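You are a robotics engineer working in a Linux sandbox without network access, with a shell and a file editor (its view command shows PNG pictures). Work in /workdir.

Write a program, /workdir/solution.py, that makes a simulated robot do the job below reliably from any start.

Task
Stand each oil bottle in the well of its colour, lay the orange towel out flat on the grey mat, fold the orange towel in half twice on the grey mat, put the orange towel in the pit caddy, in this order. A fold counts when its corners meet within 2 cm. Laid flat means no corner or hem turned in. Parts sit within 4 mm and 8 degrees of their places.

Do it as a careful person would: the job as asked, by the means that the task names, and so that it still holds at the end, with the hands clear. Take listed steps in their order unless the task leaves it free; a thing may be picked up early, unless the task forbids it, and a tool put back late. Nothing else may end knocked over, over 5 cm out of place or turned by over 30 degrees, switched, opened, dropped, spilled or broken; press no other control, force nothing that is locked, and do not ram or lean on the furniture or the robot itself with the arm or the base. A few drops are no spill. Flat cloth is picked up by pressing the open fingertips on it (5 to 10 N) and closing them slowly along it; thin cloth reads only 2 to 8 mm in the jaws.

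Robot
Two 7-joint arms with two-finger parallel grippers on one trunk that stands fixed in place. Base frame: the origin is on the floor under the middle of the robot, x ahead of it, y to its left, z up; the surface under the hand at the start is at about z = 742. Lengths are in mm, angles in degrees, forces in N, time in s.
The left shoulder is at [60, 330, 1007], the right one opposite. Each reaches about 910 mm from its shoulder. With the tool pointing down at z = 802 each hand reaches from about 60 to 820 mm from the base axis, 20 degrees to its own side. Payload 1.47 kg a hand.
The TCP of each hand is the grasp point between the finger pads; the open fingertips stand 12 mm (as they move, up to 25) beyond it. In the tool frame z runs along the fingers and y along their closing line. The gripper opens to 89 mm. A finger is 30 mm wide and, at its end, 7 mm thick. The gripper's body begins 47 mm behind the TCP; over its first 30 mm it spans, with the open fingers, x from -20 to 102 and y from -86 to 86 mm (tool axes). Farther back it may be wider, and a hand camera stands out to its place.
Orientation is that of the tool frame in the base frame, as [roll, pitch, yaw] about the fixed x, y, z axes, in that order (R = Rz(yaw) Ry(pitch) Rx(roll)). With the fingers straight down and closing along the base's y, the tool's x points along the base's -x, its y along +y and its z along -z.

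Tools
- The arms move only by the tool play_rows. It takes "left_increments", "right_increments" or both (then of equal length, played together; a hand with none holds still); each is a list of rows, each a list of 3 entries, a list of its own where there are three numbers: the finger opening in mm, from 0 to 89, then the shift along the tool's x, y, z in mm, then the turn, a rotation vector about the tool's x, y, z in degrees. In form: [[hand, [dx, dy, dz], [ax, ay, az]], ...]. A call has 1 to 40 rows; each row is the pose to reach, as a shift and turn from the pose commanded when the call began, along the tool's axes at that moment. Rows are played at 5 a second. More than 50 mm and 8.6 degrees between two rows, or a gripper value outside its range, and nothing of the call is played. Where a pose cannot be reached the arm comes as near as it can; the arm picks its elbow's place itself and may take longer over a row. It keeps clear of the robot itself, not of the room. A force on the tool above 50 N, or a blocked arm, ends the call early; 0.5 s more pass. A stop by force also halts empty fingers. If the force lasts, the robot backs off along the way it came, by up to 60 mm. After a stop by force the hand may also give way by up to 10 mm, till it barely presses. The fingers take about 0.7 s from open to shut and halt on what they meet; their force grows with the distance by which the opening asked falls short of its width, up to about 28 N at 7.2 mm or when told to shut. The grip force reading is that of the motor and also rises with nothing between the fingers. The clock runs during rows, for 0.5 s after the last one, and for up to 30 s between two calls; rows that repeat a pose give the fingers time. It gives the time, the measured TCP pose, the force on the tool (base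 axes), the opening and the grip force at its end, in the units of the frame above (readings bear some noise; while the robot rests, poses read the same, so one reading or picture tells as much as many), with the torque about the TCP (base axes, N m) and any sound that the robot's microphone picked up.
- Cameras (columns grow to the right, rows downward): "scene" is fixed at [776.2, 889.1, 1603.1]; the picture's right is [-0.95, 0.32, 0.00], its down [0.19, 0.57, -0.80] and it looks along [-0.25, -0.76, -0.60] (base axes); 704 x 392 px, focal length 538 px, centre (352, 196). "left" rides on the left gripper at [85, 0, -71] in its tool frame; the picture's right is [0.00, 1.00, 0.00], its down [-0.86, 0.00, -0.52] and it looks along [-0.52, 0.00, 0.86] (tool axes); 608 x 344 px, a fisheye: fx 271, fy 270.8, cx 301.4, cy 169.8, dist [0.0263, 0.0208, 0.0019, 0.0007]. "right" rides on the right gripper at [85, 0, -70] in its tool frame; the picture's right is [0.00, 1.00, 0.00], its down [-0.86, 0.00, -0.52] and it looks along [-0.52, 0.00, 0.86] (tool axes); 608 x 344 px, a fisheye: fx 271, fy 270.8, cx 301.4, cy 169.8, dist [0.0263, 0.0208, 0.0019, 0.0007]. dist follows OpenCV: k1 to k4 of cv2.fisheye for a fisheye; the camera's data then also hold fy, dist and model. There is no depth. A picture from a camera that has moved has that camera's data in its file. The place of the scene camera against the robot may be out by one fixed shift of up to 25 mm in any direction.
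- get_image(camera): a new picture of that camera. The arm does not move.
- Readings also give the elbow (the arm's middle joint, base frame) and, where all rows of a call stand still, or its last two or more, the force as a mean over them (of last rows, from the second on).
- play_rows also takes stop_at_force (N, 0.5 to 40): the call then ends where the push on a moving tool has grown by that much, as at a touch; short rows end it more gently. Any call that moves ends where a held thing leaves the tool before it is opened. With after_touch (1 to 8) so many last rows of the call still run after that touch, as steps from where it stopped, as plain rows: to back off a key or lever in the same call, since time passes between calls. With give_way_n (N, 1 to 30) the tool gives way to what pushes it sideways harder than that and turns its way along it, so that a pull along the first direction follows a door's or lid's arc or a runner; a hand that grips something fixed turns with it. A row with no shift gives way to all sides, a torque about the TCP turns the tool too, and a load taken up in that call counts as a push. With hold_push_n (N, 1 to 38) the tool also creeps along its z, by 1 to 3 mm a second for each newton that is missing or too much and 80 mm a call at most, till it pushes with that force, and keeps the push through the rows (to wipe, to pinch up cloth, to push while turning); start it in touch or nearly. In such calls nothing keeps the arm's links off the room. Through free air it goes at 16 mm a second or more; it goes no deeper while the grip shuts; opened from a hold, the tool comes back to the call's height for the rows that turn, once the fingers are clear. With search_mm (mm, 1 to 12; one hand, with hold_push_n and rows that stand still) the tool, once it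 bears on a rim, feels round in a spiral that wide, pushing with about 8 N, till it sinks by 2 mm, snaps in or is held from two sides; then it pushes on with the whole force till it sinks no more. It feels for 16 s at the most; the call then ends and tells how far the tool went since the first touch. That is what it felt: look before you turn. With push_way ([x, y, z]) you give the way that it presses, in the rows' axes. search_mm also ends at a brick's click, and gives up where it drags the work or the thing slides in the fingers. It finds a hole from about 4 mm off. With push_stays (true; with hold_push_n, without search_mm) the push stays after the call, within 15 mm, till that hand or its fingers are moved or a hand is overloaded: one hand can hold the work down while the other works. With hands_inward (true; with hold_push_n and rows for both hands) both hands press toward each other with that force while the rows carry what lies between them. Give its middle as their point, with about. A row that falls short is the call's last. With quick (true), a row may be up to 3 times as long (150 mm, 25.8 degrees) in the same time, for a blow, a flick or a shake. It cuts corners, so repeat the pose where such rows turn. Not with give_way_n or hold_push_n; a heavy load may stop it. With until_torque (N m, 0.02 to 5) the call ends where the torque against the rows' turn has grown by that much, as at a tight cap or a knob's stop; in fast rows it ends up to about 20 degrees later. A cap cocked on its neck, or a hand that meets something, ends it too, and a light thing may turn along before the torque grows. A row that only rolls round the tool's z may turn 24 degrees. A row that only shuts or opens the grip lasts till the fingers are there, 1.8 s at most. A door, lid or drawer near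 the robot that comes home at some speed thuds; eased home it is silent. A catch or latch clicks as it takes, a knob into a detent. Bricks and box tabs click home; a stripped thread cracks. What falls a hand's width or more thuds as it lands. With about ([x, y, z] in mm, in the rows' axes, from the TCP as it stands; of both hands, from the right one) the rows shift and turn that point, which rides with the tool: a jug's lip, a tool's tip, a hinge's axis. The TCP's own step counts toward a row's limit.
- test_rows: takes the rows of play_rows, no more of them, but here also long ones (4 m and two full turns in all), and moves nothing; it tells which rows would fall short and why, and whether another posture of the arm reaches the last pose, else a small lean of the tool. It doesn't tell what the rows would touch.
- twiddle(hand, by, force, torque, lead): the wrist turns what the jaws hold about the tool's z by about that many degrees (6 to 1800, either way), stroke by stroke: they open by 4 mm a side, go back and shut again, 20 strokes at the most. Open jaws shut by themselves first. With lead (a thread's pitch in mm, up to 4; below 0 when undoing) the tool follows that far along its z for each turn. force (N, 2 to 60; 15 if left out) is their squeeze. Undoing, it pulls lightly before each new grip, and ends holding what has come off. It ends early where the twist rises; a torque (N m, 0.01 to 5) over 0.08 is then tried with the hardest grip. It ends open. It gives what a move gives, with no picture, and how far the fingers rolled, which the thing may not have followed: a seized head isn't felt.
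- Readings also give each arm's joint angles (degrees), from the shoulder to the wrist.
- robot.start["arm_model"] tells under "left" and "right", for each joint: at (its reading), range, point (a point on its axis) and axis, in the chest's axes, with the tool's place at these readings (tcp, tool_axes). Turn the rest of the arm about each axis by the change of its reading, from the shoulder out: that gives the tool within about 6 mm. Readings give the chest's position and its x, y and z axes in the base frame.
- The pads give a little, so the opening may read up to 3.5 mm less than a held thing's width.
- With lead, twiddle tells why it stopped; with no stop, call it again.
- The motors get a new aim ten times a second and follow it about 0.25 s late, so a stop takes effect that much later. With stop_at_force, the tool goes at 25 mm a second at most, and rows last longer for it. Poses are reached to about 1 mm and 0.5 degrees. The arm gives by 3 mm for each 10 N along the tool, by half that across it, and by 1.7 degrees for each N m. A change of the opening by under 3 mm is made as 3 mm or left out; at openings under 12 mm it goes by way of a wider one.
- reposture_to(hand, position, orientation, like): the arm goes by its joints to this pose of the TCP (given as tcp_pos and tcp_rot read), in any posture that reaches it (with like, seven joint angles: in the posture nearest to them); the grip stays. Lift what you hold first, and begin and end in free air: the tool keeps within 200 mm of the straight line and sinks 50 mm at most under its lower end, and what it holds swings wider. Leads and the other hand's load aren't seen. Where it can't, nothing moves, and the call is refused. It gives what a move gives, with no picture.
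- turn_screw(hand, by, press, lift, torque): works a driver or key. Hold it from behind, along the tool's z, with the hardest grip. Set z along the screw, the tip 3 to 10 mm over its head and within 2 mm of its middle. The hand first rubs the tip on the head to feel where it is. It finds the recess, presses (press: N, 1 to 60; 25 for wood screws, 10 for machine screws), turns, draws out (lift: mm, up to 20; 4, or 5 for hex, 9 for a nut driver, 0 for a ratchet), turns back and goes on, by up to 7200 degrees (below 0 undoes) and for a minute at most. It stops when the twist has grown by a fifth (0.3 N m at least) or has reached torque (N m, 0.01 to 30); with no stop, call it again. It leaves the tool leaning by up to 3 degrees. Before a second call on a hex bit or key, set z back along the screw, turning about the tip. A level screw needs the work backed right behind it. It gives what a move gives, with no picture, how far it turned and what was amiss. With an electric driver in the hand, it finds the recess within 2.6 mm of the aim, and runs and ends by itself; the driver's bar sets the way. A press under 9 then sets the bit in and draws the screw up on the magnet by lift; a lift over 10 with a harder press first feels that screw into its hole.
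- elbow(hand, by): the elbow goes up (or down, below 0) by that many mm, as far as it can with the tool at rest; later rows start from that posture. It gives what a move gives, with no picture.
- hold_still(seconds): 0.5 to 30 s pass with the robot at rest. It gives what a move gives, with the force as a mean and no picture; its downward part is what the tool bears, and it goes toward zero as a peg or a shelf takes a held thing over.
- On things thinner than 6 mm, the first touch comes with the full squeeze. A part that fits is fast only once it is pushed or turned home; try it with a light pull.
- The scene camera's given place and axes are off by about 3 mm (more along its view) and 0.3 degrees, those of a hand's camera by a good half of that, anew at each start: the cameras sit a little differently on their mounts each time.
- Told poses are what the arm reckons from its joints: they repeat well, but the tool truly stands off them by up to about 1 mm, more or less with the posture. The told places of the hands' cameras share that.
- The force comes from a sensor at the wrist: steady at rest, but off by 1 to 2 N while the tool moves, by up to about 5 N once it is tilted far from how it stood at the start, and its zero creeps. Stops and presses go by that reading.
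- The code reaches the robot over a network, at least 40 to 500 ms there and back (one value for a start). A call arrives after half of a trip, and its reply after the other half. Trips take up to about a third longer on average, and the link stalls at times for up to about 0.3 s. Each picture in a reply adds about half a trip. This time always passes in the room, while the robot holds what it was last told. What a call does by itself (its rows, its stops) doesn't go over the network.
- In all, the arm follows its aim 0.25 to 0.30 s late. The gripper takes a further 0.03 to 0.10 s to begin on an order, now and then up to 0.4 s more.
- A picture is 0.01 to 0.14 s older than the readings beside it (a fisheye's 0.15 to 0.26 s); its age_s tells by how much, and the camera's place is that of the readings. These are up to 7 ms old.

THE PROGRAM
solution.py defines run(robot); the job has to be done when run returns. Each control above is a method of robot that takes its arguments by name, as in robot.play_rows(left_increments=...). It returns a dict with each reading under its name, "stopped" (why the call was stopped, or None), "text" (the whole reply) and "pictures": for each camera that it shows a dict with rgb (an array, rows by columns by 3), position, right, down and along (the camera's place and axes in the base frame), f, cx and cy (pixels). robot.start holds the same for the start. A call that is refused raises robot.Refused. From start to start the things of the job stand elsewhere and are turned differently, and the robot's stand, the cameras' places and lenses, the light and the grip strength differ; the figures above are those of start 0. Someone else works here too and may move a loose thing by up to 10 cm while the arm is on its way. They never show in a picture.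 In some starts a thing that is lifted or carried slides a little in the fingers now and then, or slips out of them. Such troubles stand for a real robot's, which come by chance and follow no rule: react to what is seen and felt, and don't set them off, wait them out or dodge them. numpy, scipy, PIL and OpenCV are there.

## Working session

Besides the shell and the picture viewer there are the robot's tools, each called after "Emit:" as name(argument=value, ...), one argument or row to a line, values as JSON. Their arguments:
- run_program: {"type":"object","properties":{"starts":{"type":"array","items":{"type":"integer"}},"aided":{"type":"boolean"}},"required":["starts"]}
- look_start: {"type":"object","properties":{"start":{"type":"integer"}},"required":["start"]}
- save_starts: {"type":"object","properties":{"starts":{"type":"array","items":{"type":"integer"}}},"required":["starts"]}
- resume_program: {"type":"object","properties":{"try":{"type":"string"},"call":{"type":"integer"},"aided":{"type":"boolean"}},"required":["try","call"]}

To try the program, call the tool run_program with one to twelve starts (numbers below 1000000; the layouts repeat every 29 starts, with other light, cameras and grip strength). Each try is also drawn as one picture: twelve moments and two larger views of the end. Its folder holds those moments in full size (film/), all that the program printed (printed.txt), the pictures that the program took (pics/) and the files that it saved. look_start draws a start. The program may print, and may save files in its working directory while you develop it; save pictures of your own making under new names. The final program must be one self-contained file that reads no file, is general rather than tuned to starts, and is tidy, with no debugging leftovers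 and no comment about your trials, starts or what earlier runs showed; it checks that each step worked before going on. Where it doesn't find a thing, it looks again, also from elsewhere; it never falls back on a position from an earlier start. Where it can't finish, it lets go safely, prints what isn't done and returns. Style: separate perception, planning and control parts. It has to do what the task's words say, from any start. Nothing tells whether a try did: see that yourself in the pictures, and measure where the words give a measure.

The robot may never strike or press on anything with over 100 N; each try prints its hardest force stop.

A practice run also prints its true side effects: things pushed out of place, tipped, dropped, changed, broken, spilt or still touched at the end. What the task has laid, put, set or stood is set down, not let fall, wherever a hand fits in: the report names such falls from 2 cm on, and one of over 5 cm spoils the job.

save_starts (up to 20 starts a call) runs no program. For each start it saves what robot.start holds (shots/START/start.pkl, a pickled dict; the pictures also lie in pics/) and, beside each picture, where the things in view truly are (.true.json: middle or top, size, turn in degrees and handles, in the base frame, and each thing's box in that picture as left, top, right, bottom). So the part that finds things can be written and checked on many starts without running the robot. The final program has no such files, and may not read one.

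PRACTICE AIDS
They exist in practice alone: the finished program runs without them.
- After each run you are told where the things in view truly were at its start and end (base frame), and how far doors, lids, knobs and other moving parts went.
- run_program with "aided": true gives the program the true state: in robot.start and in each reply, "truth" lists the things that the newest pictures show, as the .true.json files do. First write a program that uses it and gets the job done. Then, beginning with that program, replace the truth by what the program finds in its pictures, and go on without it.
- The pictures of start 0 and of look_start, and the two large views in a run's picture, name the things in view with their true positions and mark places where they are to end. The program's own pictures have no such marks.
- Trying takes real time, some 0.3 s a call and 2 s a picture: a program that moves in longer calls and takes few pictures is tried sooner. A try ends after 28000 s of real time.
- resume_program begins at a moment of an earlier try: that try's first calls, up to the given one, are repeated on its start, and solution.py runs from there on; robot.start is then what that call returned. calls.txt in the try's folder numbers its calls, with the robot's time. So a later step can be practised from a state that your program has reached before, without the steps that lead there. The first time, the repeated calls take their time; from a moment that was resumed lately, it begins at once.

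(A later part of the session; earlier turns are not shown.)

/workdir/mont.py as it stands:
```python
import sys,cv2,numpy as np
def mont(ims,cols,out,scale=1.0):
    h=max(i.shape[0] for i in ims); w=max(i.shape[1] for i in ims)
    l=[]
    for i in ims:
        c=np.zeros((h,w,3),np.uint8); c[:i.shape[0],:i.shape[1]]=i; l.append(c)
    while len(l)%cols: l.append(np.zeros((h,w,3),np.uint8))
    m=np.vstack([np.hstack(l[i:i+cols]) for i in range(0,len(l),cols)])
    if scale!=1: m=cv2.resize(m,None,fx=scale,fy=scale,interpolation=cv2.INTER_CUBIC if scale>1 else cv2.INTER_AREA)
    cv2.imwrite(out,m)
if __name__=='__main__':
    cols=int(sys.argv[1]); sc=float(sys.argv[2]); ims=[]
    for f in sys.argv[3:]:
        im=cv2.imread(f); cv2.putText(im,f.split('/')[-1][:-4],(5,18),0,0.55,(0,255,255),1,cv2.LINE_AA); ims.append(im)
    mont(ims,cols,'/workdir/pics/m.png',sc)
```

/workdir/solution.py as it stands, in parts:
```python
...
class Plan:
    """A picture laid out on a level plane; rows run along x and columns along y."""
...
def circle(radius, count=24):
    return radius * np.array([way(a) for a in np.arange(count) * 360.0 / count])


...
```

```bash
cd /workdir; cat src/d_ctl.py src/e_bottles.py
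```

```text
# ======================================================================================
# Control
# ======================================================================================

class Arms:
    """Plays poses on the robot and keeps its latest readings."""

    def __init__(self, robot):
        self.robot = robot
        self.reading = robot.start
        self.grip = {hand: 0.0 if robot.start[hand + "_grasp_force"] > 10 else self.width(hand)
                     for hand in HANDS}

    def turn(self, hand):
        return Rotation.from_euler("xyz", self.reading[hand + "_tcp_rot"], degrees=True)

    def pose(self, hand):
        return pose_from(self.reading[hand + "_tcp_pos"], self.turn(hand), self.grip[hand])

    def width(self, hand):
        return float(self.reading[hand + "_gripper_width"])

    def force(self, hand):
        return np.array(self.reading[hand + "_force"], float)

    def play(self, rows, **options):
        """One call: `rows` holds, for each row, the poses by hand. True if it ran to its end."""
        for hand in rows[0]:
            back, start = self.turn(hand).inv(), self.pose(hand).pos
            options[hand + "_increments"] = [
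                [float(np.clip(row[hand].grip, 0.0, OPEN)),
                 back.apply(row[hand].pos - start).tolist(),
                 (back * rotation(row[hand])).as_rotvec(degrees=True).tolist()] for row in rows]
        self.reading = self.robot.play_rows(**options)
        self.grip.update({hand: pose.grip for hand, pose in rows[-1].items()})
        return not self.reading["stopped"]

    def move(self, goals, step=45.0, least=1, rest=0, **options):
        """Takes hands through poses, in step with each other. True if nothing stopped them.

        `goals` gives a pose or a list of poses by hand, `step` the longest row, `least` the
        fewest rows from one pose to the next, and `rest` the rows of standing still at the end.
        """
        goals = {hand: [goal] if isinstance(goal, Pose) else list(goal)
                 for hand, goal in goals.items()}
        legs = [{hand: poses[min(i, len(poses) - 1)] for hand, poses in goals.items()}
                for i in range(max(map(len, goals.values())))]
        for _ in range(8):
            start, rows, leg_of_row = {hand: self.pose(hand) for hand in goals}, [], []
            for number, leg in enumerate(legs):
                count = max(least, *(rows_needed(h, start[h], leg[h], step) for h in leg))
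                rows += [{h: blend(h, start[h], leg[h], k / count) for h in leg}
                         for k in range(1, count + 1)]
                leg_of_row += [number] * count
                start = leg
            if len(rows) <= 40:
                return self.play((rows + rows[-1:] * rest)[:40], **options)
            if not self.play(rows[:40], **options):
                break
            legs = legs[leg_of_row[40]:]
        return False

    def travel(self, goals, rest=0):
        """Takes hands to poses through free air, each keeping out of the other's way."""
        legs = plan_travel({hand: self.pose(hand) for hand in HANDS}, goals)
        return all([self.move(leg, rest=rest if leg is legs[-1] else 0) for leg in legs])

    def shift(self, hands, xy=(0.0, 0.0), z=0.0, **options):
        return self.move({hand: shifted(self.pose(hand), xy, z) for hand in hands}, **options)

    def set_grip(self, hands, grip, least=1, **options):
        return self.move({hand: self.pose(hand)._replace(grip=grip) for hand in hands},
                         least=least, **options)

    def wait(self, seconds):
        self.reading = self.robot.hold_still(seconds=seconds)

    def unwind(self, hand, pose):
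        """Goes to a pose by the joints, ending with the elbow up and the wrist unwound."""
        side = -1.0 if hand == "left" else 1.0
        like = [side * bearing(hand, pose.pos), 10, 0, 100, 0, 80, -side * roll(hand, pose)]
        try:
            self.reading = self.robot.reposture_to(
                hand=hand, position=pose.pos.tolist(), like=like,
                orientation=rotation(pose).as_euler("xyz", degrees=True).tolist())
        except self.robot.Refused:
            self.move({hand: pose})

    def straighten(self, hand):
        """Unwinds a resting arm whose upper joints have turned over."""
        if abs(self.reading[hand + "_joint angles"][2]) > 90.0:
            self.unwind(hand, rest_pose(hand))

    def picture(self, hand):
        picture = dict(self.robot.get_image(camera=hand)["pictures"][hand])
        for key in ("position", "right", "down", "along"):
            picture[key] = np.array(picture[key], float)
        picture["rgb"] = np.ascontiguousarray(picture["rgb"], np.uint8)
        picture["covered"] = gripper_mask(picture, self.pose(hand)._replace(grip=self.width(hand)))
        return picture

    def look(self, hand, pose):
        """Goes to a pose, lets the picture catch up, and takes it."""
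        self.travel({hand: pose}, rest=2)
        return self.picture(hand)


# ======================================================================================
# The job
# ======================================================================================

class GiveUp(Exception):
    """A step can't be finished."""


class Bottles:
    """Finds the caddy and stands the bottles in its wells."""

    SWEEP = ((600.0, 120.0), (740.0, 60.0), (580.0, -80.0), (660.0, 290.0), (450.0, 120.0))
    OPENING = 46.0

    def __init__(self, arms):
        self.arms = arms
        self.caddy = None
        self.standing = {}

    def read(self, picture, middle, held=None):
        """Updates the caddy and the bottles from a picture; also returns the rings in it."""
        rings = find_rings(picture, middle, 320.0)
        standing = find_standing(picture, middle, 320.0)
        standing.pop(held, None)
        if self.caddy:
            caddy = refit_caddy(self.caddy, rings, standing)
        else:
            row = find_row(rings)
            caddy = row and read_caddy(picture, row)
        if caddy:
            self.caddy, self.standing = caddy, standing
        return bool(caddy), rings

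    def survey(self, held=None):
        """Looks for the caddy where it was, then all over the table, and then at it closely."""
        def view(xy, height, turn=0.0):
            pose = view_pose("left", xy, height, bearing("left", xy) + turn)
            pose = pose._replace(grip=self.arms.grip["left"] if held else OPEN)
            return self.read(self.arms.look("left", pose), xy, held)

        def closely(turn=0.0):
            return view(self.caddy.tray - 70.0 * self.caddy.inward, 300.0, turn)[0]

        if self.caddy and closely():
            return
        for xy in self.SWEEP:
            found, rings = view(xy, 430.0)
            named = [ring.xy for ring in rings if ring.colour]
            for turn in (0.0, 50.0, -50.0):
                if not found and len(named) >= 2:
                    found = view(np.median(named, axis=0), 300.0, turn)[0]
            if found and (closely() or closely(50.0)):
                return
        raise GiveUp("the caddy was not found")

    def left_to_do(self):
        return [colour for colour in self.caddy.order if colour not in self.standing
                or norm(self.standing[colour] - self.caddy.well(colour)) > 6.0]

    def holds(self, hand):
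        return 20.0 < self.arms.width(hand) < 31.0

    def pick(self, grasp, colour):
        """Takes an upright bottle; returns where its foot is in the tool's frame, or None."""
        arms, hand, xy = self.arms, grasp.hand, self.standing[colour]

        def over(lift, grip=self.OPENING):
            return bottle_pose(grasp, xy, grasp.pick_yaw, lift, grip)

        picture = arms.look(hand, drawn_in(hand, over(OVER_BOTTLES)))
        seen = find_standing(picture, xy, 60.0).get(colour)
        if seen is None or norm(seen - xy) > 15.0:
            return None
        xy = self.standing[colour] = seen
        arms.move({hand: over(48.0)}, step=25.0)
        if arms.move({hand: over(0.0)}, step=5.0, stop_at_force=5.0):
            arms.set_grip([hand], 0.0, least=3)
            foot = arms.turn(hand).inv().apply([0.0, 0.0, FLOOR - arms.pose(hand).pos[2]])
            if self.holds(hand) and arms.move({hand: over(OVER_BOTTLES, 0.0)}, step=25.0):
                return foot
        self.let_go(hand)
        return None

    def let_go(self, hand):
        self.arms.set_grip([hand], self.OPENING - 4.0, least=2)
        rise = FLOOR + GRIP_HEIGHT + OVER_BOTTLES - self.arms.pose(hand).pos[2]
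        self.arms.shift([hand], z=max(rise, 0.0), step=25.0)

    def find_well(self, grasp, colour):
        """Carries a bottle over its well; returns the well's exact place."""
        for _ in range(3):
            well = self.caddy.well(colour)
            pose = bottle_pose(grasp, well, grasp.place_yaw, OVER_BOTTLES, 0.0)
            picture = self.arms.look(grasp.hand, drawn_in(grasp.hand, pose))
            if not self.holds(grasp.hand):
                break
            for ring in find_rings(picture, well, 60.0):
                if ring.colour in (colour, None) and norm(ring.xy - well) < 10.0:
                    return ring.xy
            self.survey(held=colour)
        return None

    def seat(self, grasp, colour, foot, well):
        """Lines the held bottle up with its well and lowers it in. True once it stands in it."""
        arms, hand = self.arms, grasp.hand
        across = way(grasp.place_yaw), left_of(way(grasp.place_yaw))
        seated = bottle_pose(grasp, well, grasp.place_yaw, 0.0, 0.0)
        arms.move({hand: shifted(seated, z=RIM - FLOOR + 22.0)}, step=25.0)
        if not arms.move({hand: shifted(seated, z=RIM - FLOOR + 3.0)}, step=5.0, rest=2, stop_at_force=3.0):
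            arms.shift([hand], z=4.0, rest=2)
        for trial in ((0, 0), (0, 0), (-1, 0), (1, 0), (0, 1), (0, -1), (-2, 0), (2, 0)):
            for _ in range(2):
                if not self.holds(hand):
                    return False
                place = arms.pose(hand).pos + arms.turn(hand).apply(foot)
                miss = miss_of_foot(arms.picture(hand), place, well, colour)
                if miss is None:
                    return False
                miss = miss + 1.1 * (np.array(trial) @ across)
                dbg('   miss',r1(np.array(across)@miss),trial)
                if norm(miss) < 0.5:
                    break
                arms.shift([hand], miss, rest=2)
                if norm(miss) < 2.0:
                    break
            above = arms.pose(hand)
            m0=np.array(arms.reading[hand+'_moment']); f0=arms.force(hand)
            ok=arms.shift([hand], z=-12.0, step=1.5, stop_at_force=3.0)
            if not ok:
                arms.wait(0.5); m=np.array(arms.reading[hand+'_moment'])-m0; f=arms.force(hand)-f0
                dbg('   rim F',r1(f),'M',m.round(3),'contact',r1(np.array(across)@(np.array([-m[1],m[0]])*1000/f[2])))
            else:
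                arms.shift([hand], z=seated.pos[2] - 4.0 - arms.pose(hand).pos[2], step=4.0, stop_at_force=5.0)
            if arms.pose(hand).pos[2] < seated.pos[2] + 12.0:
                print(colour[0],'in',trial,round(arms.pose(hand).pos[2]-seated.pos[2],1),end='; ')
                return True
            print('rim',end=' ')
            arms.shift([hand], z=above.pos[2] - arms.pose(hand).pos[2], rest=2)
        return False

    def put_back(self, grasp, xy):
        arms, hand = self.arms, grasp.hand
        print('put back',end=' ')
        arms.shift([hand], z=max(FLOOR + GRIP_HEIGHT + OVER_BOTTLES - arms.pose(hand).pos[2], 0.0))
        arms.move({hand: [bottle_pose(grasp, xy, grasp.pick_yaw, lift, 0.0) for lift in (OVER_BOTTLES, 30.0)]}, step=25.0)
        arms.move({hand: bottle_pose(grasp, xy, grasp.pick_yaw, -5.0, 0.0)}, step=4.0, stop_at_force=4.0)

    def stand(self, colour):
        grasp = plan_bottle(self.caddy, self.standing[colour], colour, ["left"])
        dbg(colour,grasp)
        foot = self.pick(grasp, colour)
        if foot is None:
            print('no pick',colour,end=' ')
            return False
        home = np.array([self.caddy.row, self.caddy.inward]) @ (self.standing[colour] - self.caddy.middle)
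        well = self.find_well(grasp, colour)
        done = well is not None and self.seat(grasp, colour, foot, well)
        if not done and self.holds(grasp.hand):
            self.put_back(grasp, self.caddy.middle + home @ [self.caddy.row, self.caddy.inward])
        self.let_go(grasp.hand)
        return done

    def stand_all(self):
        for _ in range(6):
            self.survey()
            colours = self.left_to_do()
            dbg('survey',self.caddy,self.standing,colours)
            if not colours:
                return
            missing=[c for c in colours if c not in self.standing]
            if missing: print('missing',missing)
            colours=[c for c in colours if c in self.standing]
            if not colours: break
            grasp = plan_bottle(self.caddy, self.caddy.tray, self.caddy.order[2], ["left"])
            for colour in colours if way(grasp.place_yaw) @ self.caddy.row > 0 else colours[::-1]:
                if not self.stand(colour):
                    break
        raise GiveUp("not every bottle stands in its well")
```

```bash
cd /workdir; cat src/e_towel.py; for f in hook e43 x_common p e52 e53; do echo "#### $f"; cat dev/$f.py; done
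```

```text
class Slipped(Exception):
    """The towel has left a hand."""


class Towel:
    """Spreads the towel on the mat, folds it twice and puts it in the caddy."""

    def __init__(self, arms, caddy):
        self.arms, self.caddy = arms, caddy
        self.mat = None
        self.cloth = None

    @property
    def room(self):
        return Room(self.caddy, self.mat)

    def find_mat(self):
        self.arms.move({"left": rest_pose("left")})
        for xy in ((560.0, -230.0), (560.0, -80.0), (480.0, -380.0)):
            self.mat = find_mat(self.arms.look("right", view_pose("right", xy, 470.0, 0.0)), xy)
            if self.mat:
                return
        raise GiveUp("the mat was not found")

    def view(self, xy, height, turn=0.0):
        hand, other = HANDS if self.mat.side(xy) > 170.0 else HANDS[::-1]
        yaw = heading(self.mat.out) + (turn if hand == "right" else -turn)
        pose = view_pose(hand, xy + (0.0 if turn else 0.09 * height) * way(yaw), height, yaw)
        self.arms.travel({hand: pose, other: rest_pose(other)}, rest=2)
        cloth = find_towel(self.arms.picture(hand), xy)
        self.arms.straighten(other)
        return cloth

    def look(self, xy, height=480.0):
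        """Finds the whole towel: near xy if it is there, else on the mat or beside it."""
        places = [xy] + [self.mat.place(*p) for p in ((200.0, 0.0), (100.0, 400.0), (150.0, 250.0))]
        for xy in places:
            cloth = self.view(xy, height)
            for more, turn in ((40.0, 0.0), (60.0, 90.0)):
                if cloth and not cloth.whole:
                    cloth = self.view(cloth.middle, height + more, turn)
            if cloth and cloth.whole:
                self.cloth = cloth
                return cloth
            height = 480.0
        raise GiveUp("the towel was not found")

    def held(self, hand):
        return self.arms.grip[hand] == 0.0 and self.arms.width(hand) > 1.5

    def pinch(self, pinches, force=7.0):
        """Presses the open fingertips on the cloth and shuts them. True if all hands hold it."""
        arms = self.arms
        poses = {hand: pinch.pose for hand, pinch in pinches.items()}
        arms.travel({**{hand: rest_pose(hand) for hand in HANDS}, **approach(pinches)})
        arms.move({hand: shifted(pose, z=60.0) for hand, pose in poses.items()})
        for hand, pose in poses.items():
            arms.move({hand: shifted(pose, z=-12.0)}, step=5.0, stop_at_force=2.5)
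        arms.move({hand: arms.pose(hand) for hand in poses}, least=5, hold_push_n=force)
        shut = {hand: shifted(arms.pose(hand), pinch.slide)._replace(grip=0.0)
                for hand, pinch in pinches.items()}
        for _ in range(4):
            if not arms.move(shut, least=9, hold_push_n=force):
                arms.grip.update({hand: arms.width(hand) for hand in shut})
            elif max(map(arms.width, shut)) > 25.0:
                force = max(force / 2, 3.0)
                shut = {hand: shifted(arms.pose(hand), z=1.0)._replace(grip=0.0) for hand in shut}
            else:
                break
        if all(self.held(hand) and arms.width(hand) < 30.0 for hand in pinches):
            return True
        self.let_go(list(pinches))
        return False

    def carry(self, legs, step=20.0):
        """Moves the towel leg by leg, and makes sure after each that it is still held."""
        for leg in legs:
            for _ in range(3):
                arrived = self.arms.move(leg, step=step)
                if not all(self.held(hand) for hand in leg):
                    raise Slipped
                if arrived:
                    break

    def let_go(self, hands, opening=56.0):
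        self.arms.set_grip(hands, opening, least=3)
        self.arms.move({hand: drawn_in(hand, shifted(self.arms.pose(hand), z=150.0)) for hand in hands}, step=25.0)

    def poses(self):
        return {hand: self.arms.pose(hand) for hand in HANDS}

    def hang(self, slant):
        """Lifts the towel to the mat's front and draws it taut; returns the pair of hands."""
        self.carry(plan_lift(self.mat, self.poses(), slant), step=30.0)
        pair, front = pair_of(self.poses(), slant), middle_of(self.poses())
        if pair.span < 395.0:
            self.arms.move(pair._replace(span=400.0).at(front, CARRY), step=3.0, stop_at_force=2.0)
        if not all(map(self.held, HANDS)):
            raise Slipped
        return pair._replace(span=max(pair_of(self.poses()).span - 6.0, pair.span), out=heading(self.mat.out))

    def trail(self, pair):
        """Lays the hanging towel away from the robot, so that its free end comes to lie near."""
        legs = plan_trail(self.room, pair)
        self.carry(legs)
        self.let_go(HANDS)
        return (middle_of(legs[0]) + 2 * middle_of(legs[-1])) / 3

    def draw(self):
        """Lays down whatever one hand still holds, drawn out long."""
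        holding = sorted(filter(self.held, HANDS), key=self.arms.width)[:1]
        free = [hand for hand in HANDS if hand not in holding]
        self.arms.set_grip(free, 56.0, least=3)
        self.arms.move({hand: drawn_in(hand, shifted(self.arms.pose(hand), z=60.0)) for hand in free})
        self.arms.travel({hand: rest_pose(hand) for hand in free})
        for hand in holding:
            with suppress(Slipped):
                self.carry(plan_draw(self.mat, hand, self.arms.pose(hand)), step=25.0)
            self.let_go([hand])
        return self.mat.place(110.0, 20.0)

    def lay(self, pair):
        """Lays the towel that hangs by a short hem toward the robot."""
        side = clear_side(self.room, TOWEL_LENGTH)
        stops = ((385.0, CARRY), (385.0, 1112.0), (303.0, 1019.0), (105.0, 835.0), (15.0, 761.0), (-10.0, 747.0))
        legs = [pair.at(self.mat.place(FRONT + depth, side), z) for depth, z in stops]
        self.carry(legs[:1], step=30.0)
        self.arms.wait(1.0)
        self.carry(legs[1:])
        self.smooth_out(pair, legs[-1])
        return self.mat.place(230.0, side)

    def smooth_out(self, pair, poses):
        """Opens the hands on the hem that they have laid, each toward its own corner."""
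        wider = pair._replace(span=pair.span + 36.0).at(middle_of(poses), fingertip(poses["left"])[2])
        self.arms.move({hand: pose._replace(grip=44.0) for hand, pose in wider.items()}, least=6)
        self.let_go(HANDS, 44.0)

    def spread(self, xy):
        inset, last, best, stale = 18.0, None, 0.0, 0
        for turn in range(ROUNDS):
            cloth = self.look(xy)
            print(f'[{DBG.n}] {cloth.spread:.2f}', end=' ')
            if cloth.is_flat() and lies_ready(self.room, cloth):
                print('FLAT'); return True
            best, stale = (cloth.spread, 0) if cloth.spread > best + 0.05 else (best, stale + 1)
            hem = plan_hem(self.room, cloth)
            pinches = hem or stale < 5 and plan_tips(self.room, cloth, inset, last and last._replace(stale=stale))
            if not pinches:
                pinches, best = plan_tip(self.room, cloth, inset), 0.0
            oc = np.array(true('orange towel')['own_corners'])[:, :2]
            for h, p in pinches.items():
                d = np.linalg.norm(oc - p.pose.pos[:2], axis=1); print(d.argmin() if d.min() < 50 else 'x', end='h' if norm(p.slide) else '')
            dbg('PINCH', {h: (r1(p.pose.pos), round(p.pose.yaw), r1(p.pose.lean)) for h, p in pinches.items()})
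            if not self.pinch(pinches):
                print(' missed;', end=' ')
                xy, inset = cloth.middle, min(inset + 8.0, 42.0)
                continue
            inset = 18.0; print('(%.0f,%.0f)' % tuple(self.arms.width(h) for h in HANDS), end='')
            try:
                pair = self.hang(0.0 if hem else TRAIL_SLANT) if len(pinches) == 2 else None
                print('H' if hem else '', pair and round(pair.span), end='; ')
                if pair is None or pair.span < 140.0:
                    xy = self.draw()
                elif hem and pair.span < 240.0:
                    xy = self.lay(pair)
                else:
                    xy = self.trail(pair)
                last = pair and Hold(np.array([fingertip(pose)[:2] for pose in self.poses().values()]), pair.span, 0)
            except Slipped:
                print('SLIP', end='; ')
                xy, last = self.draw(), None
        print(f'{self.look(xy).spread:.2f}', self.cloth.is_flat())

    def fold_across(self):
        """Lifts the towel by the middles of its long hems and lays it down doubled."""
        pinches = plan_halving(self.room, self.cloth)
        if not self.pinch(pinches):
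            raise Slipped
        print('(%.0f,%.0f)' % tuple(self.arms.width(h) for h in HANDS), end='')
        up, down = plan_doubling(self.room, self.poses())
        self.carry(up)
        self.arms.wait(1.0)
        self.carry(down, step=15.0)
        self.let_go(HANDS, 30.0)
        return middle_of(down[-1]) + TOWEL_LENGTH / 4 * self.mat.out

    def fold_along(self):
        """Turns the left edge of the doubled towel over onto the right one."""
        pinch, legs, middle = plan_turnover(self.room, self.cloth)
        if not self.pinch({"right": pinch}, FORCE):
            raise Slipped
        print('(%.0f)' % self.arms.width('right'), end='')
        self.carry(legs, step=15.0)
        self.arms.set_grip(["right"], 44.0, least=3)
        self.arms.shift(["right"], -40.0 * self.mat.left, 45.0, step=15.0)
        self.arms.shift(["right"], z=100.0)
        return middle

    def stow(self):
        """Takes the packet by its creased end and lays it in the tray."""
        hand, pinch, lift, turn = plan_stow(self.room, self.cloth)
        if not self.pinch({hand: pinch}, 10.0):
            raise Slipped
        print('(%s %.0f)' % (hand[0], self.arms.width(hand)), end='')
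        self.carry(lift, step=15.0)
        legs = plan_lowering(self.caddy, hand, heading(-self.caddy.inward) + turn)
        print('lean %.0f' % (legs[-1][hand].lean @ self.caddy.inward), end=' ')
        self.carry(legs[:1], step=25.0)
        self.arms.wait(1.0)
        self.arms.picture(hand)
        self.carry(legs[1:], step=12.0)
        self.arms.set_grip([hand], 60.0, least=5)
        self.arms.move({hand: drawn_in(hand, shifted(self.arms.pose(hand), 15.0 * self.caddy.inward, 130.0))}, step=15.0)
#### hook


# ---- development hook (not part of the final program)
import pickle as _pk
class DBG: n=0; truth={}; log=open('log.txt','w')
def dbg(*a): print(*a,file=DBG.log,flush=True)
def true(name,top=False): return DBG.truth.get((name,top))
def r1(v): return np.round(np.asarray(v,float),1).tolist()
class _Robot:
    def __init__(s,r):
        s._r=r; s.start=r.start; s.Refused=r.Refused
        DBG.truth.update({(t['name'],'top' in t):t for t in r.start.get('truth') or []})
    def get_image(s,**k):
        x=s._r.get_image(**k); s.t=x.get('truth') or []
        DBG.truth.update({(t['name'],'top' in t):t for t in s.t}); return x
    def __getattr__(s,n):
        f=getattr(s._r,n)
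        def g(**k):
            x=f(**k); hs=[h for h in HANDS if h+'_increments' in k or k.get('hand')==h]
            o={a:b for a,b in k.items() if 'increments' not in a and a not in('position','orientation','like','hand')}
            dbg(f"   . {x['time']} {n[:4]}",*[f"{h[0]}{len(k.get(h+'_increments',[]))} {r1(x[h+'_tcp_pos'])} F{x[h+'_force']} w{x[h+'_gripper_width']}/{x[h+'_grasp_force']} q{np.round(x[h+'_joint angles']).astype(int).tolist()} e{np.int32(x[h+'_elbow']).tolist()}" for h in hs],o or '',(x['stopped'] or '').replace('the commanded pose','')[:150],('|'+x['text'][-400:] if 'search_mm' in k else ''),*[l for l in x['text'].splitlines() if 'sound' in l or 'thud' in l or 'short' in l])
            return x
        return g
_pic=Arms.picture
def _picture(self,hand):
    p=_pic(self,hand); DBG.n+=1
    _pk.dump({'pic':p,'truth':self.robot.t,'tool':tuple(self.pose(hand)),'hand':hand,'width':self.width(hand)},open(f'v_{DBG.n:02d}_{hand}.pkl','wb'))
    t=[t for t in self.robot.t if t['name']=='orange towel']
    dbg(f'pic {DBG.n} {hand}',*([np.int32(t[0]['own_corners']).tolist(),t[0]['lies_open']] if t else []))
    return p
Arms.picture=_picture
_play=Arms.play
def _p(self,rows,**o):
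    ok=_play(self,rows,**o)
    for h,q in rows[-1].items():
        e=self.pose(h).pos-q.pos; a=np.degrees((self.turn(h).inv()*rotation(q)).magnitude())
        if ok and not o and (norm(e)>8 or a>3): dbg('   !! off',h,r1(e),round(a,1),'stretch',round(stretch(h,q)),'roll',round(roll(h,q)))
    return ok
Arms.play=_p
_run=run
def run(robot): _run(_Robot(robot))
#### e43
ROUNDS=14; BIAS=3.; SKEW=1.8; SHORT=9.; ALONG=75.; GAP=8.; OPENING=44.; FORCE=16.
def cs(): return np.array(true('orange towel')['own_corners'],float)
def iv(v): return '(%s)'%','.join('%d'%round(x) for x in v)
def size(T,out=None):
    box=T.cloth.box(T.mat.out if out is None else out); return f'[{DBG.n}] {box.depth:.0f}x{box.width:.0f}'
def run(robot):
    global OPENING,FORCE
    A=Arms(robot)
    A.unwind('right',rest_pose('right')); A.unwind('left',rest_pose('left'))
    B=Bottles(A); B.stand_all(); print()
    T=Towel(A,B.caddy); T.find_mat(); xy=T.mat.place(100.,400.)
    if T.mat.middle[1]>-230: OPENING,FORCE=56.,12.
    if not T.spread(xy): return
    c=cs(); o=sorted(range(4),key=lambda i:c[i,0]); D,Aq=sorted(o[:2],key=lambda i:-c[i,1]); C,Bq=sorted(o[2:],key=lambda i:-c[i,1])
    def stack(out):
        c=cs(); M=np.array([[*out,0],[*left_of(out),0],[0,0,1]]); d=(c-c[Aq])@M.T
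        return f"B{iv(d[Bq])} C{iv(d[C])} D{iv(d[D])} max {max(norm((a-b)[:2]) for a,b in combinations(c,2)):.0f}"
    T.look(T.fold_across(),380.); c=cs()
    print('F1',size(T),'C-D',iv(c[C]-c[D]),'B-A',iv(c[Bq]-c[Aq]),end=' ')
    T.look(T.fold_along(),330.)
    print('F2',OPENING,size(T),stack(T.mat.out))
    if T.cloth.box(T.mat.out).width>160: return
    T.stow()
    A.travel({'right':rest_pose('right')})
    T.cloth=find_towel(A.look('left',view_pose('left',T.caddy.tray,300.)),T.caddy.tray,755.)
    print('IN',size(T,-T.caddy.inward),stack(-T.caddy.inward),'A at %.0f'%((cs()[Aq,:2]-T.caddy.tray)@T.caddy.inward))
#### x_common
ROUNDS=14
def cs(): return np.array(true('orange towel')['own_corners'],float)
def iv(v): return '(%s)'%','.join('%d'%round(x) for x in v)
def setup(robot):
    A=Arms(robot); A.grip={h:A.width(h) for h in HANDS}
    A.picture('right')
    m=np.array(true('grey mat',True)['top'][:2],float)
    T=Towel(A,Caddy(m+[300,500],way(0.),1,tuple(HUES))); T.mat=Mat(m,way(0.))
    return A,T
def size(T,out=None):
    box=T.cloth.box(T.mat.out if out is None else out); return f'[{DBG.n}] {box.depth:.0f}x{box.width:.0f}'
def stack(ids,out=(1.,0.)):
    c=cs()[ids]; M=np.array([[*out,0],[*left_of(np.array(out)),0],[0,0,1]]); d=(c-c[:,:].mean(0))@M.T; d[:,2]=c[:,2]-742
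    return ' '.join(n+iv(v) for n,v in zip('ABCD',d))+f" max {max(norm((a-b)[:2]) for a,b in combinations(c,2)):.0f}"
def ridge2(T,op=44.,force=14.,bias=0.,along=0.,lean=50.,drag=135.,zend=24.):
    A=T.arms; cl=T.cloth; box=cl.box(T.mat.out); k=cl.corners(box)
    out=unit(left_of(k[1]-k[0])); go=-left_of(out)
    mid=box.place(along,0.); mid=mid+go*(cl.reach(mid,go)-cl.reach(mid,-go))/2+bias*go
    yaw=heading(out); p=pinch_at('right',mid,yaw,op)
    T.pinch({'right':p},force); print('w%.1f'%A.width('right'),end=' ')
    def at(s,z,l): return {'right':by_fingertip(pose_at(mid+s*go,TABLE+z,yaw,0.,-l*go+p.pose.lean))}
    T.carry([at(0,140,0)],step=15.); A.wait(1.); print('w%.1f'%A.width('right'),end=' ')
    T.carry([at(s,z,l*lean) for s,z,l in ((15,112,.1),(55,80,.5),(100,44,.9),(drag,zend,1))],step=10.)
    A.set_grip(['right'],44.,least=3); A.shift(['right'],40*go,40.,step=15.); A.shift(['right'],z=100.)
    return mid+70*go
def names():
    c=cs(); o=sorted(range(4),key=lambda i:c[i,1]); r=sorted(o[:2],key=lambda i:c[i,2]); l=sorted(o[2:],key=lambda i:c[i,2])
    return r,l
FILM=[]
def observe(T,xy,d=260.,z=860.,lean=62.,az=-90.):
    T.arms.move({'left':pose_at(xy-d*way(az),z,az,OPEN,lean*way(az))})
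def snap(T):
    im=T.arms.robot.get_image(camera='left')['pictures']['left']['rgb']; FILM.append(np.array(im)); cv2.imwrite(f'film_{len(FILM):02d}.png',np.array(im)[...,::-1])
def filmed(T,legs,step):
    for leg in legs:
        T.arms.move(leg,step=step,rest=2); snap(T)
def snap(T,cam='left'):
    im=T.arms.robot.get_image(camera=cam)['pictures'][cam]['rgb']; FILM.append(np.array(im)); cv2.imwrite(f'film_{len(FILM):02d}.png',np.array(im)[...,::-1])
#### p
P=dict()
#### e52
def carry(T,op,gap,force,slide,tilt,ang,side):
    """ang: 0 = closing along x at the far edge, 45 = diagonal, 90 = at the right edge"""
    A=T.arms; cl=T.cloth; box=cl.box(T.mat.out)
    out=-way(heading(box.out)-ang)          # into the packet
    c=cs()[:,:2]; m=c.mean(0); end=m+((c-m)@out).min()*out+side*left_of(-out)
    xy=end+(gap+op/2)*out; yaw=heading(out)+90
    pose=by_fingertip(pose_at(xy,TABLE,yaw,op,tilt*out))
    A.move({'right':[shifted(pose,z=150.),shifted(pose,z=45.)]})
    A.move({'right':shifted(pose,z=-12.)},step=5.,stop_at_force=2.5)
    A.move({'right':A.pose('right')},least=10,hold_push_n=force,push_stays=True); snap(T,'right')
    print('z%.0f'%(fingertip(A.pose('right'))[2]-742),'M',np.round(A.reading['right_moment'],2),end=' ')
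    p0=A.pose('right')
    A.move({'right':shifted(p0,.5*slide*out)._replace(grip=op/2+8)},least=5,hold_push_n=force); snap(T,'right')
    A.move({'right':shifted(A.pose('right'),.5*slide*out)._replace(grip=0.)},least=5,hold_push_n=force*.6); snap(T,'right')
    p1=A.pose('right'); print('w%.1f z%.0f'%(A.width('right'),fingertip(p1)[2]-742),end=' ')
    x0=fingertip(p1)[:2]; d=unit(box.middle-x0)
    def at(s,z,l=0.): return {'right':by_fingertip(pose_at(x0+s*d,TABLE+z,yaw,0.,(tilt+l)*out))}
    T.carry([at(20,75),at(70,145),at(135,260)],15.); A.wait(1.); snap(T,'right')
    A.picture('right'); print('w%.1f'%A.width('right'),'hang',iv(cs()[IDS,2]-742),end=' ')
    T.carry([at(160,215),at(125,175),at(80,115),at(35,62),at(0,25),at(-20,fingertip(p1)[2]-742+3)],12.)
    A.wait(.5); snap(T,'right')
    A.move({'right':shifted(A.pose('right'),-slide*out)._replace(grip=op)},least=6)
    A.shift(['right'],z=50.,step=15.,rest=2); snap(T,'right')
    A.shift(['right'],z=50.)
    return box.middle
def run(robot):
    global IDS
    A,T=setup(robot)
    T.look(cs()[:,:2].mean(0)-[95,-60],330.)
    IDS=np.argsort(cs()[:,2]); print(size(T),stack(IDS))
    for v in V:
        print(v,end=' ')
        try: xy=carry(T,*v)
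        except Slipped: print('slip'); T.let_go(['right']); xy=T.cloth.middle
        T.look(xy,330.); print(size(T),stack(IDS))
#### e53
def fold2(T,op=44.,gap=-4.,force=12.,tilt=8.,along=60.,short=0.,lean=18.,film=True):
    A=T.arms; cl=T.cloth; box=cl.box(T.mat.out); nl,nr=cl.corners(box)[:2]; over=unit(nl-nr)
    mid=box.place(box.depth/2-along,0.); start,end=(mid+s*cl.reach(mid,s*over)*over for s in (-1,1))
    start=start+3*over; end=end-3*over
    yaw=heading(over)-90; slide=(op/2-4)*over
    pose=by_fingertip(pose_at(start+(gap+op/2)*over,TABLE,yaw,op,tilt*over))
    A.move({'right':[shifted(pose,z=150.),shifted(pose,z=45.)]})
    A.move({'right':shifted(pose,z=-12.)},step=5.,stop_at_force=2.5)
    A.move({'right':A.pose('right')},least=8,hold_push_n=force,push_stays=True); snap(T,'right')
    print('z%.0f'%(fingertip(A.pose('right'))[2]-742),'M',np.round(A.reading['right_moment'],2),end=' ')
    A.move({'right':shifted(A.pose('right'),slide)._replace(grip=0.)},least=9,hold_push_n=force); A.wait(.5); snap(T,'right')
    print('w%.1f'%A.width('right'),end=' ')
    r=norm(end-start)/2-(op+gap-4); legs=[]
    for s in (.2,.35,.5,.65,.8,.92,1.):
        xy=(start+end)/2-over*(r*np.cos(np.pi*s)+short*s); z=TABLE+3+23*s+.8*r*np.sin(np.pi*s)
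        legs.append({'right':by_fingertip(pose_at(xy,z,yaw,0.,(tilt-(tilt+lean)*s)*over))})
    T.carry(legs[:3],15.); A.wait(.5); snap(T,'right'); T.carry(legs[3:],15.); A.wait(.5); snap(T,'right')
    A.move({'right':shifted(A.pose('right'),slide)._replace(grip=op+6)},least=6,rest=2); snap(T,'right')
    A.shift(['right'],10*over,40.,step=12.,rest=2); snap(T,'right'); A.shift(['right'],z=100.)
    return box.place(0.,box.width/4)
def run(robot):
    A,T=setup(robot)
    T.look(cs()[:,:2].mean(0)-[95,0],380.)
    r,l=names(); c=cs()
    if c[l[1],0]<c[l[0],0]-3 and abs(c[l[1],2]-c[l[0],2])<3: l=l[::-1]
    print('L',iv(c[l[1]]-c[l[0]]),'R',iv(c[r[1]]-c[r[0]]))
    ids=[l[0],l[1],r[1],r[0]]
    T.look(fold2(T,**P),330.); print(P,size(T),stack(ids))
```

```bash
cd /workdir; cat dev/film.py dev/lastn.py dev/seq.py dev/data.py; ls runs | tail -30 | tr '\n' ' '; ls runs/052* | head -50 | tr '\n' ' '; cat runs/052*/printed.txt
```

```text
import sys,glob; sys.path.insert(0,'/workdir/dev')
import cv2,numpy as np
from mont import mont
fs=[f for d in sys.argv[1].split(',') for f in sorted(glob.glob(f'/workdir/runs/{d}/film_*.png'))]; x0,x1,y0,y1=map(int,sys.argv[3:7]) if len(sys.argv)>3 else (110,500,70,344)
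ims=[]
for i,f in enumerate(fs):
    im=cv2.imread(f)[y0:y1,x0:x1].copy(); im=np.uint8(np.clip(im*(230/np.percentile(im,99)),0,255)); cv2.putText(im,str(i+1),(3,14),0,0.5,(0,255,255),1); ims.append(im)
mont(ims,int(sys.argv[2]),'/workdir/pics/m.png',1)
import sys,glob; sys.path.insert(0,'/workdir/dev')
from show import *
# lastn.py RUN N starts... : the last N pictures of each
run,n=sys.argv[1],int(sys.argv[2]); ims=[]
for s in sys.argv[3:]:
    fs=sorted(glob.glob(f'/workdir/runs/{run}_start{s}/v_*'))[-n:]
    for f in fs:
        try: ims.append(show(f,half=(160,160),step=1.1))
        except Exception as e: ims.append(np.zeros((292,292,3),np.uint8)); print(f,e)
mont(ims,n,'/workdir/pics/m.png',1)
import sys,glob,re,os; sys.path.insert(0,'/workdir/dev')
from show import *
# seq.py RUN starts... : states at which decisions were taken
rows=[]
for s in sys.argv[2:]:
    r=f'/workdir/runs/{sys.argv[1]}_start{s}'; log=open(r+'/log.txt').read(); ims=[]
    ns=[int(n) for n in re.findall(r'\[(\d+)\] \d',open(r+'/printed.txt').read())]; last=sorted(glob.glob(r+'/v_*'))[-1]; ln=int(last.split('/v_')[1].split('_')[0])
    if ln not in ns: ns.append(ln)
    for n in ns:
        m=re.search(rf'^pic {n} .*?(?=^pic |\Z)',log,re.S|re.M).group(0); pin=re.search(r'PINCH (.*)',m)
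        ims.append(show(glob.glob(r+f'/v_{n:02d}_*')[0],step=1.6,pinch=eval(pin.group(1)) if pin else None))
    rows.append(ims)
n=min(max(map(len,rows)),7); out=[]
for ims in rows: out+=ims+[np.zeros_like(ims[0])]*(-len(ims)%n)
mont(out,n,'/workdir/pics/m.png',1)
import json,glob,pickle,numpy as np,cv2
def load_png(f):
    j=json.load(open(f[:-4]+'.json')); j['rgb']=cv2.imread(f)[...,::-1].copy(); return j
def things(truth): return {(t['name'],'top' in t):t for t in truth}
def starts():
    for s in range(29):
        d=pickle.load(open(f'/workdir/shots/{s}/start.pkl','rb')); T={}
        for f in glob.glob(f'/workdir/shots/{s}/pics/*.true.json'):
            j=json.load(open(f)); T.update(things(j if isinstance(j,list) else j.get('things',j)))
        yield s,d['pictures'],T
040_start20 040_start26 040_start3 040_start9 041_start1 041_start11 041_start12 041_start20 041_start3 041_start9 042_start1 043_start14 044_start1 044_start11 044_start12 044_start14 044_start2 044_start20 044_start5 044_start8 045_start11 046_start11 047_start14 048_start11 049_start11 050_start11 051_start14 052_start14 053_start11 054_start1 calls.txt film film.png film_01.png film_02.png film_03.png film_04.png film_05.png film_06.png film_07.png film_08.png film_09.png film_10.png film_11.png film_12.png log.txt pics printed.txt solution.py v_01_right.pkl v_02_right.pkl v_03_right.pkl v_04_right.pkl v_05_right.pkl v_06_right.pkl [2] 196x118 A(7,4,4) B(-11,-12,10) C(1,2,14) D(2,5,21) max 24
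(52, -4, 14, 18, 14, 45, 0) z2 M [-0.11  0.    0.03] w10.7 z9 w10.1 hang (266,278,287,296) [4] 199x116 A(-3,7,4) B(-9,-13,9) C(5,1,16) D(7,5,23) max 24
(52, -4, 14, 18, 14, 0, 22) z3 M [ 0.05 -0.06  0.09] w15.5 z10 w14.7 hang (267,273,279,297) [6] 200x117 A(-10,4,3) B(-6,-12,4) C(8,2,11) D(8,8,20) max 24
```

View /workdir/start0/pics/000_scene.png

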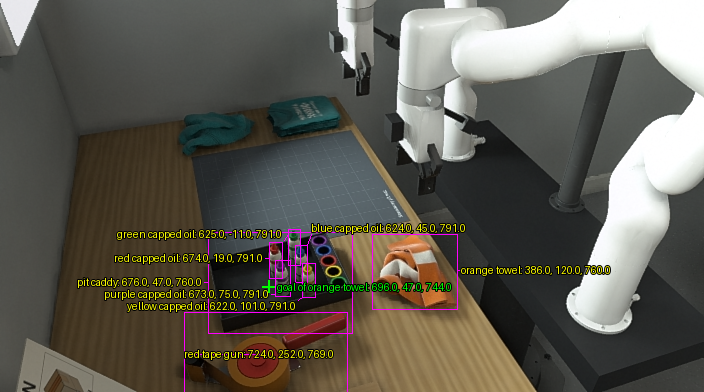

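```bash
cd /workdir; cat dev/show.py; cat > dev/zoom.py <<'E'
import sys,glob,pickle; sys.path.insert(0,'/workdir'); sys.path.insert(0,'/workdir/dev')
from show import *
import solution as S
ims=[]
for f in sys.argv[2:]:
    d=pickle.load(open(glob.glob('/workdir/runs/'+f+'*')[0],'rb')); c=np.array([t for t in d['truth'] if t['name']=='orange towel'][0]['own_corners'],float)
    p=S.Plan(d['pic'],c[:,:2].mean(0),60.,755.,0.4); im=np.uint8(np.clip(p.rgb[::-1,::-1,::-1]*230/np.percentile(p.rgb,99),0,255)).copy()
    cam=d['pic']['position']
    for k,q in enumerate(c[np.argsort(c[:,2])]):
        xy=cam[:2]+(q[:2]-cam[:2])*(cam[2]-755)/(cam[2]-q[2]); r,cc=(xy-p.origin)/p.step
        cv2.circle(im,(int(im.shape[1]-1-cc),int(im.shape[0]-1-r)),2,[(255,0,0),(0,255,0),(255,255,0),(255,255,255)][k],-1)
    cv2.putText(im,str(np.int32(cam-c.mean(0)).tolist()),(3,14),0,0.45,(0,255,255),1); ims.append(im)
mont(ims,int(sys.argv[1]),'/workdir/pics/m.png',1)
E
python3 dev/zoom.py 3 052_start14/v_02 052_start14/v_04 052_start14/v_06 054_start1/v_02 054_start1/v_03 053_start11/v_02
```

```text
import sys,glob,pickle,os; sys.path.insert(0,'/workdir'); os.chdir('/tmp')
from solution import *
from mont import mont
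def show(f,half=(230,230),step=1.3,label=None,pinch=None):
    d=pickle.load(open(f,'rb')); p=d['pic']; t=[t for t in d['truth'] if t['name']=='orange towel']
    c=find_towel(p,p['position'][:2]); mid=c.middle if c else p['position'][:2]
    plan=Plan(p,mid,half,746,step)
    im=np.clip(plan.rgb[...,::-1]*255*0.85/np.percentile(plan.value,97)*(0.5+0.5*plan.seen[...,None]),0,255).astype(np.uint8)[::-1,::-1].copy()
    def px(q): k=(np.asarray(q)[:2]-plan.origin)/plan.step; return (int(im.shape[1]-1-k[1]),int(im.shape[0]-1-k[0]))
    txt=label or f.split('runs/')[1].replace('start','').replace('/v_',' ')[:-9]
    if c:
        for q in c.outline[::2]: cv2.circle(im,px(q),0,(0,255,0),-1)
        for k in c.tips(): cv2.putText(im,f'{k.angle:.0f}',px(k.xy-18*k.inward+[-5,10]),0,0.4,(0,255,0),1,cv2.LINE_AA)
        b=c.box([1,0]); txt+=f' {c.spread:.2f} {b.depth:.0f}x{b.width:.0f}'+('' if c.whole else ' CUT')
    if t:
        txt+=f" o{t[0]['lies_open']}"
        for i,q in enumerate(t[0]['own_corners']):
            q=np.array(q); z=q[2]; q=p['position']+(q-p['position'])*(746-p['position'][2])/(q[2]-p['position'][2])
            cv2.circle(im,px(q),2,(255,0,0),-1); cv2.putText(im,f'{i}'+(f':{z-742:.0f}' if z>748 else ''),px(q),0,0.45,(255,255,0),1,cv2.LINE_AA)
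    for h,(q,yaw,lean) in (pinch or {}).items():
        q=np.array(q[:2]); cv2.line(im,px(q-25*way(yaw+90)),px(q+25*way(yaw+90)),(0,0,0) if h=='left' else (255,0,0),2)
    cv2.putText(im,txt,(3,14),0,0.45,(0,255,255),1,cv2.LINE_AA); return im
if __name__=='__main__':
    mont([show('/workdir/'+f) for f in sys.argv[2:]],int(sys.argv[1]),'/workdir/pics/m.png',1)
```

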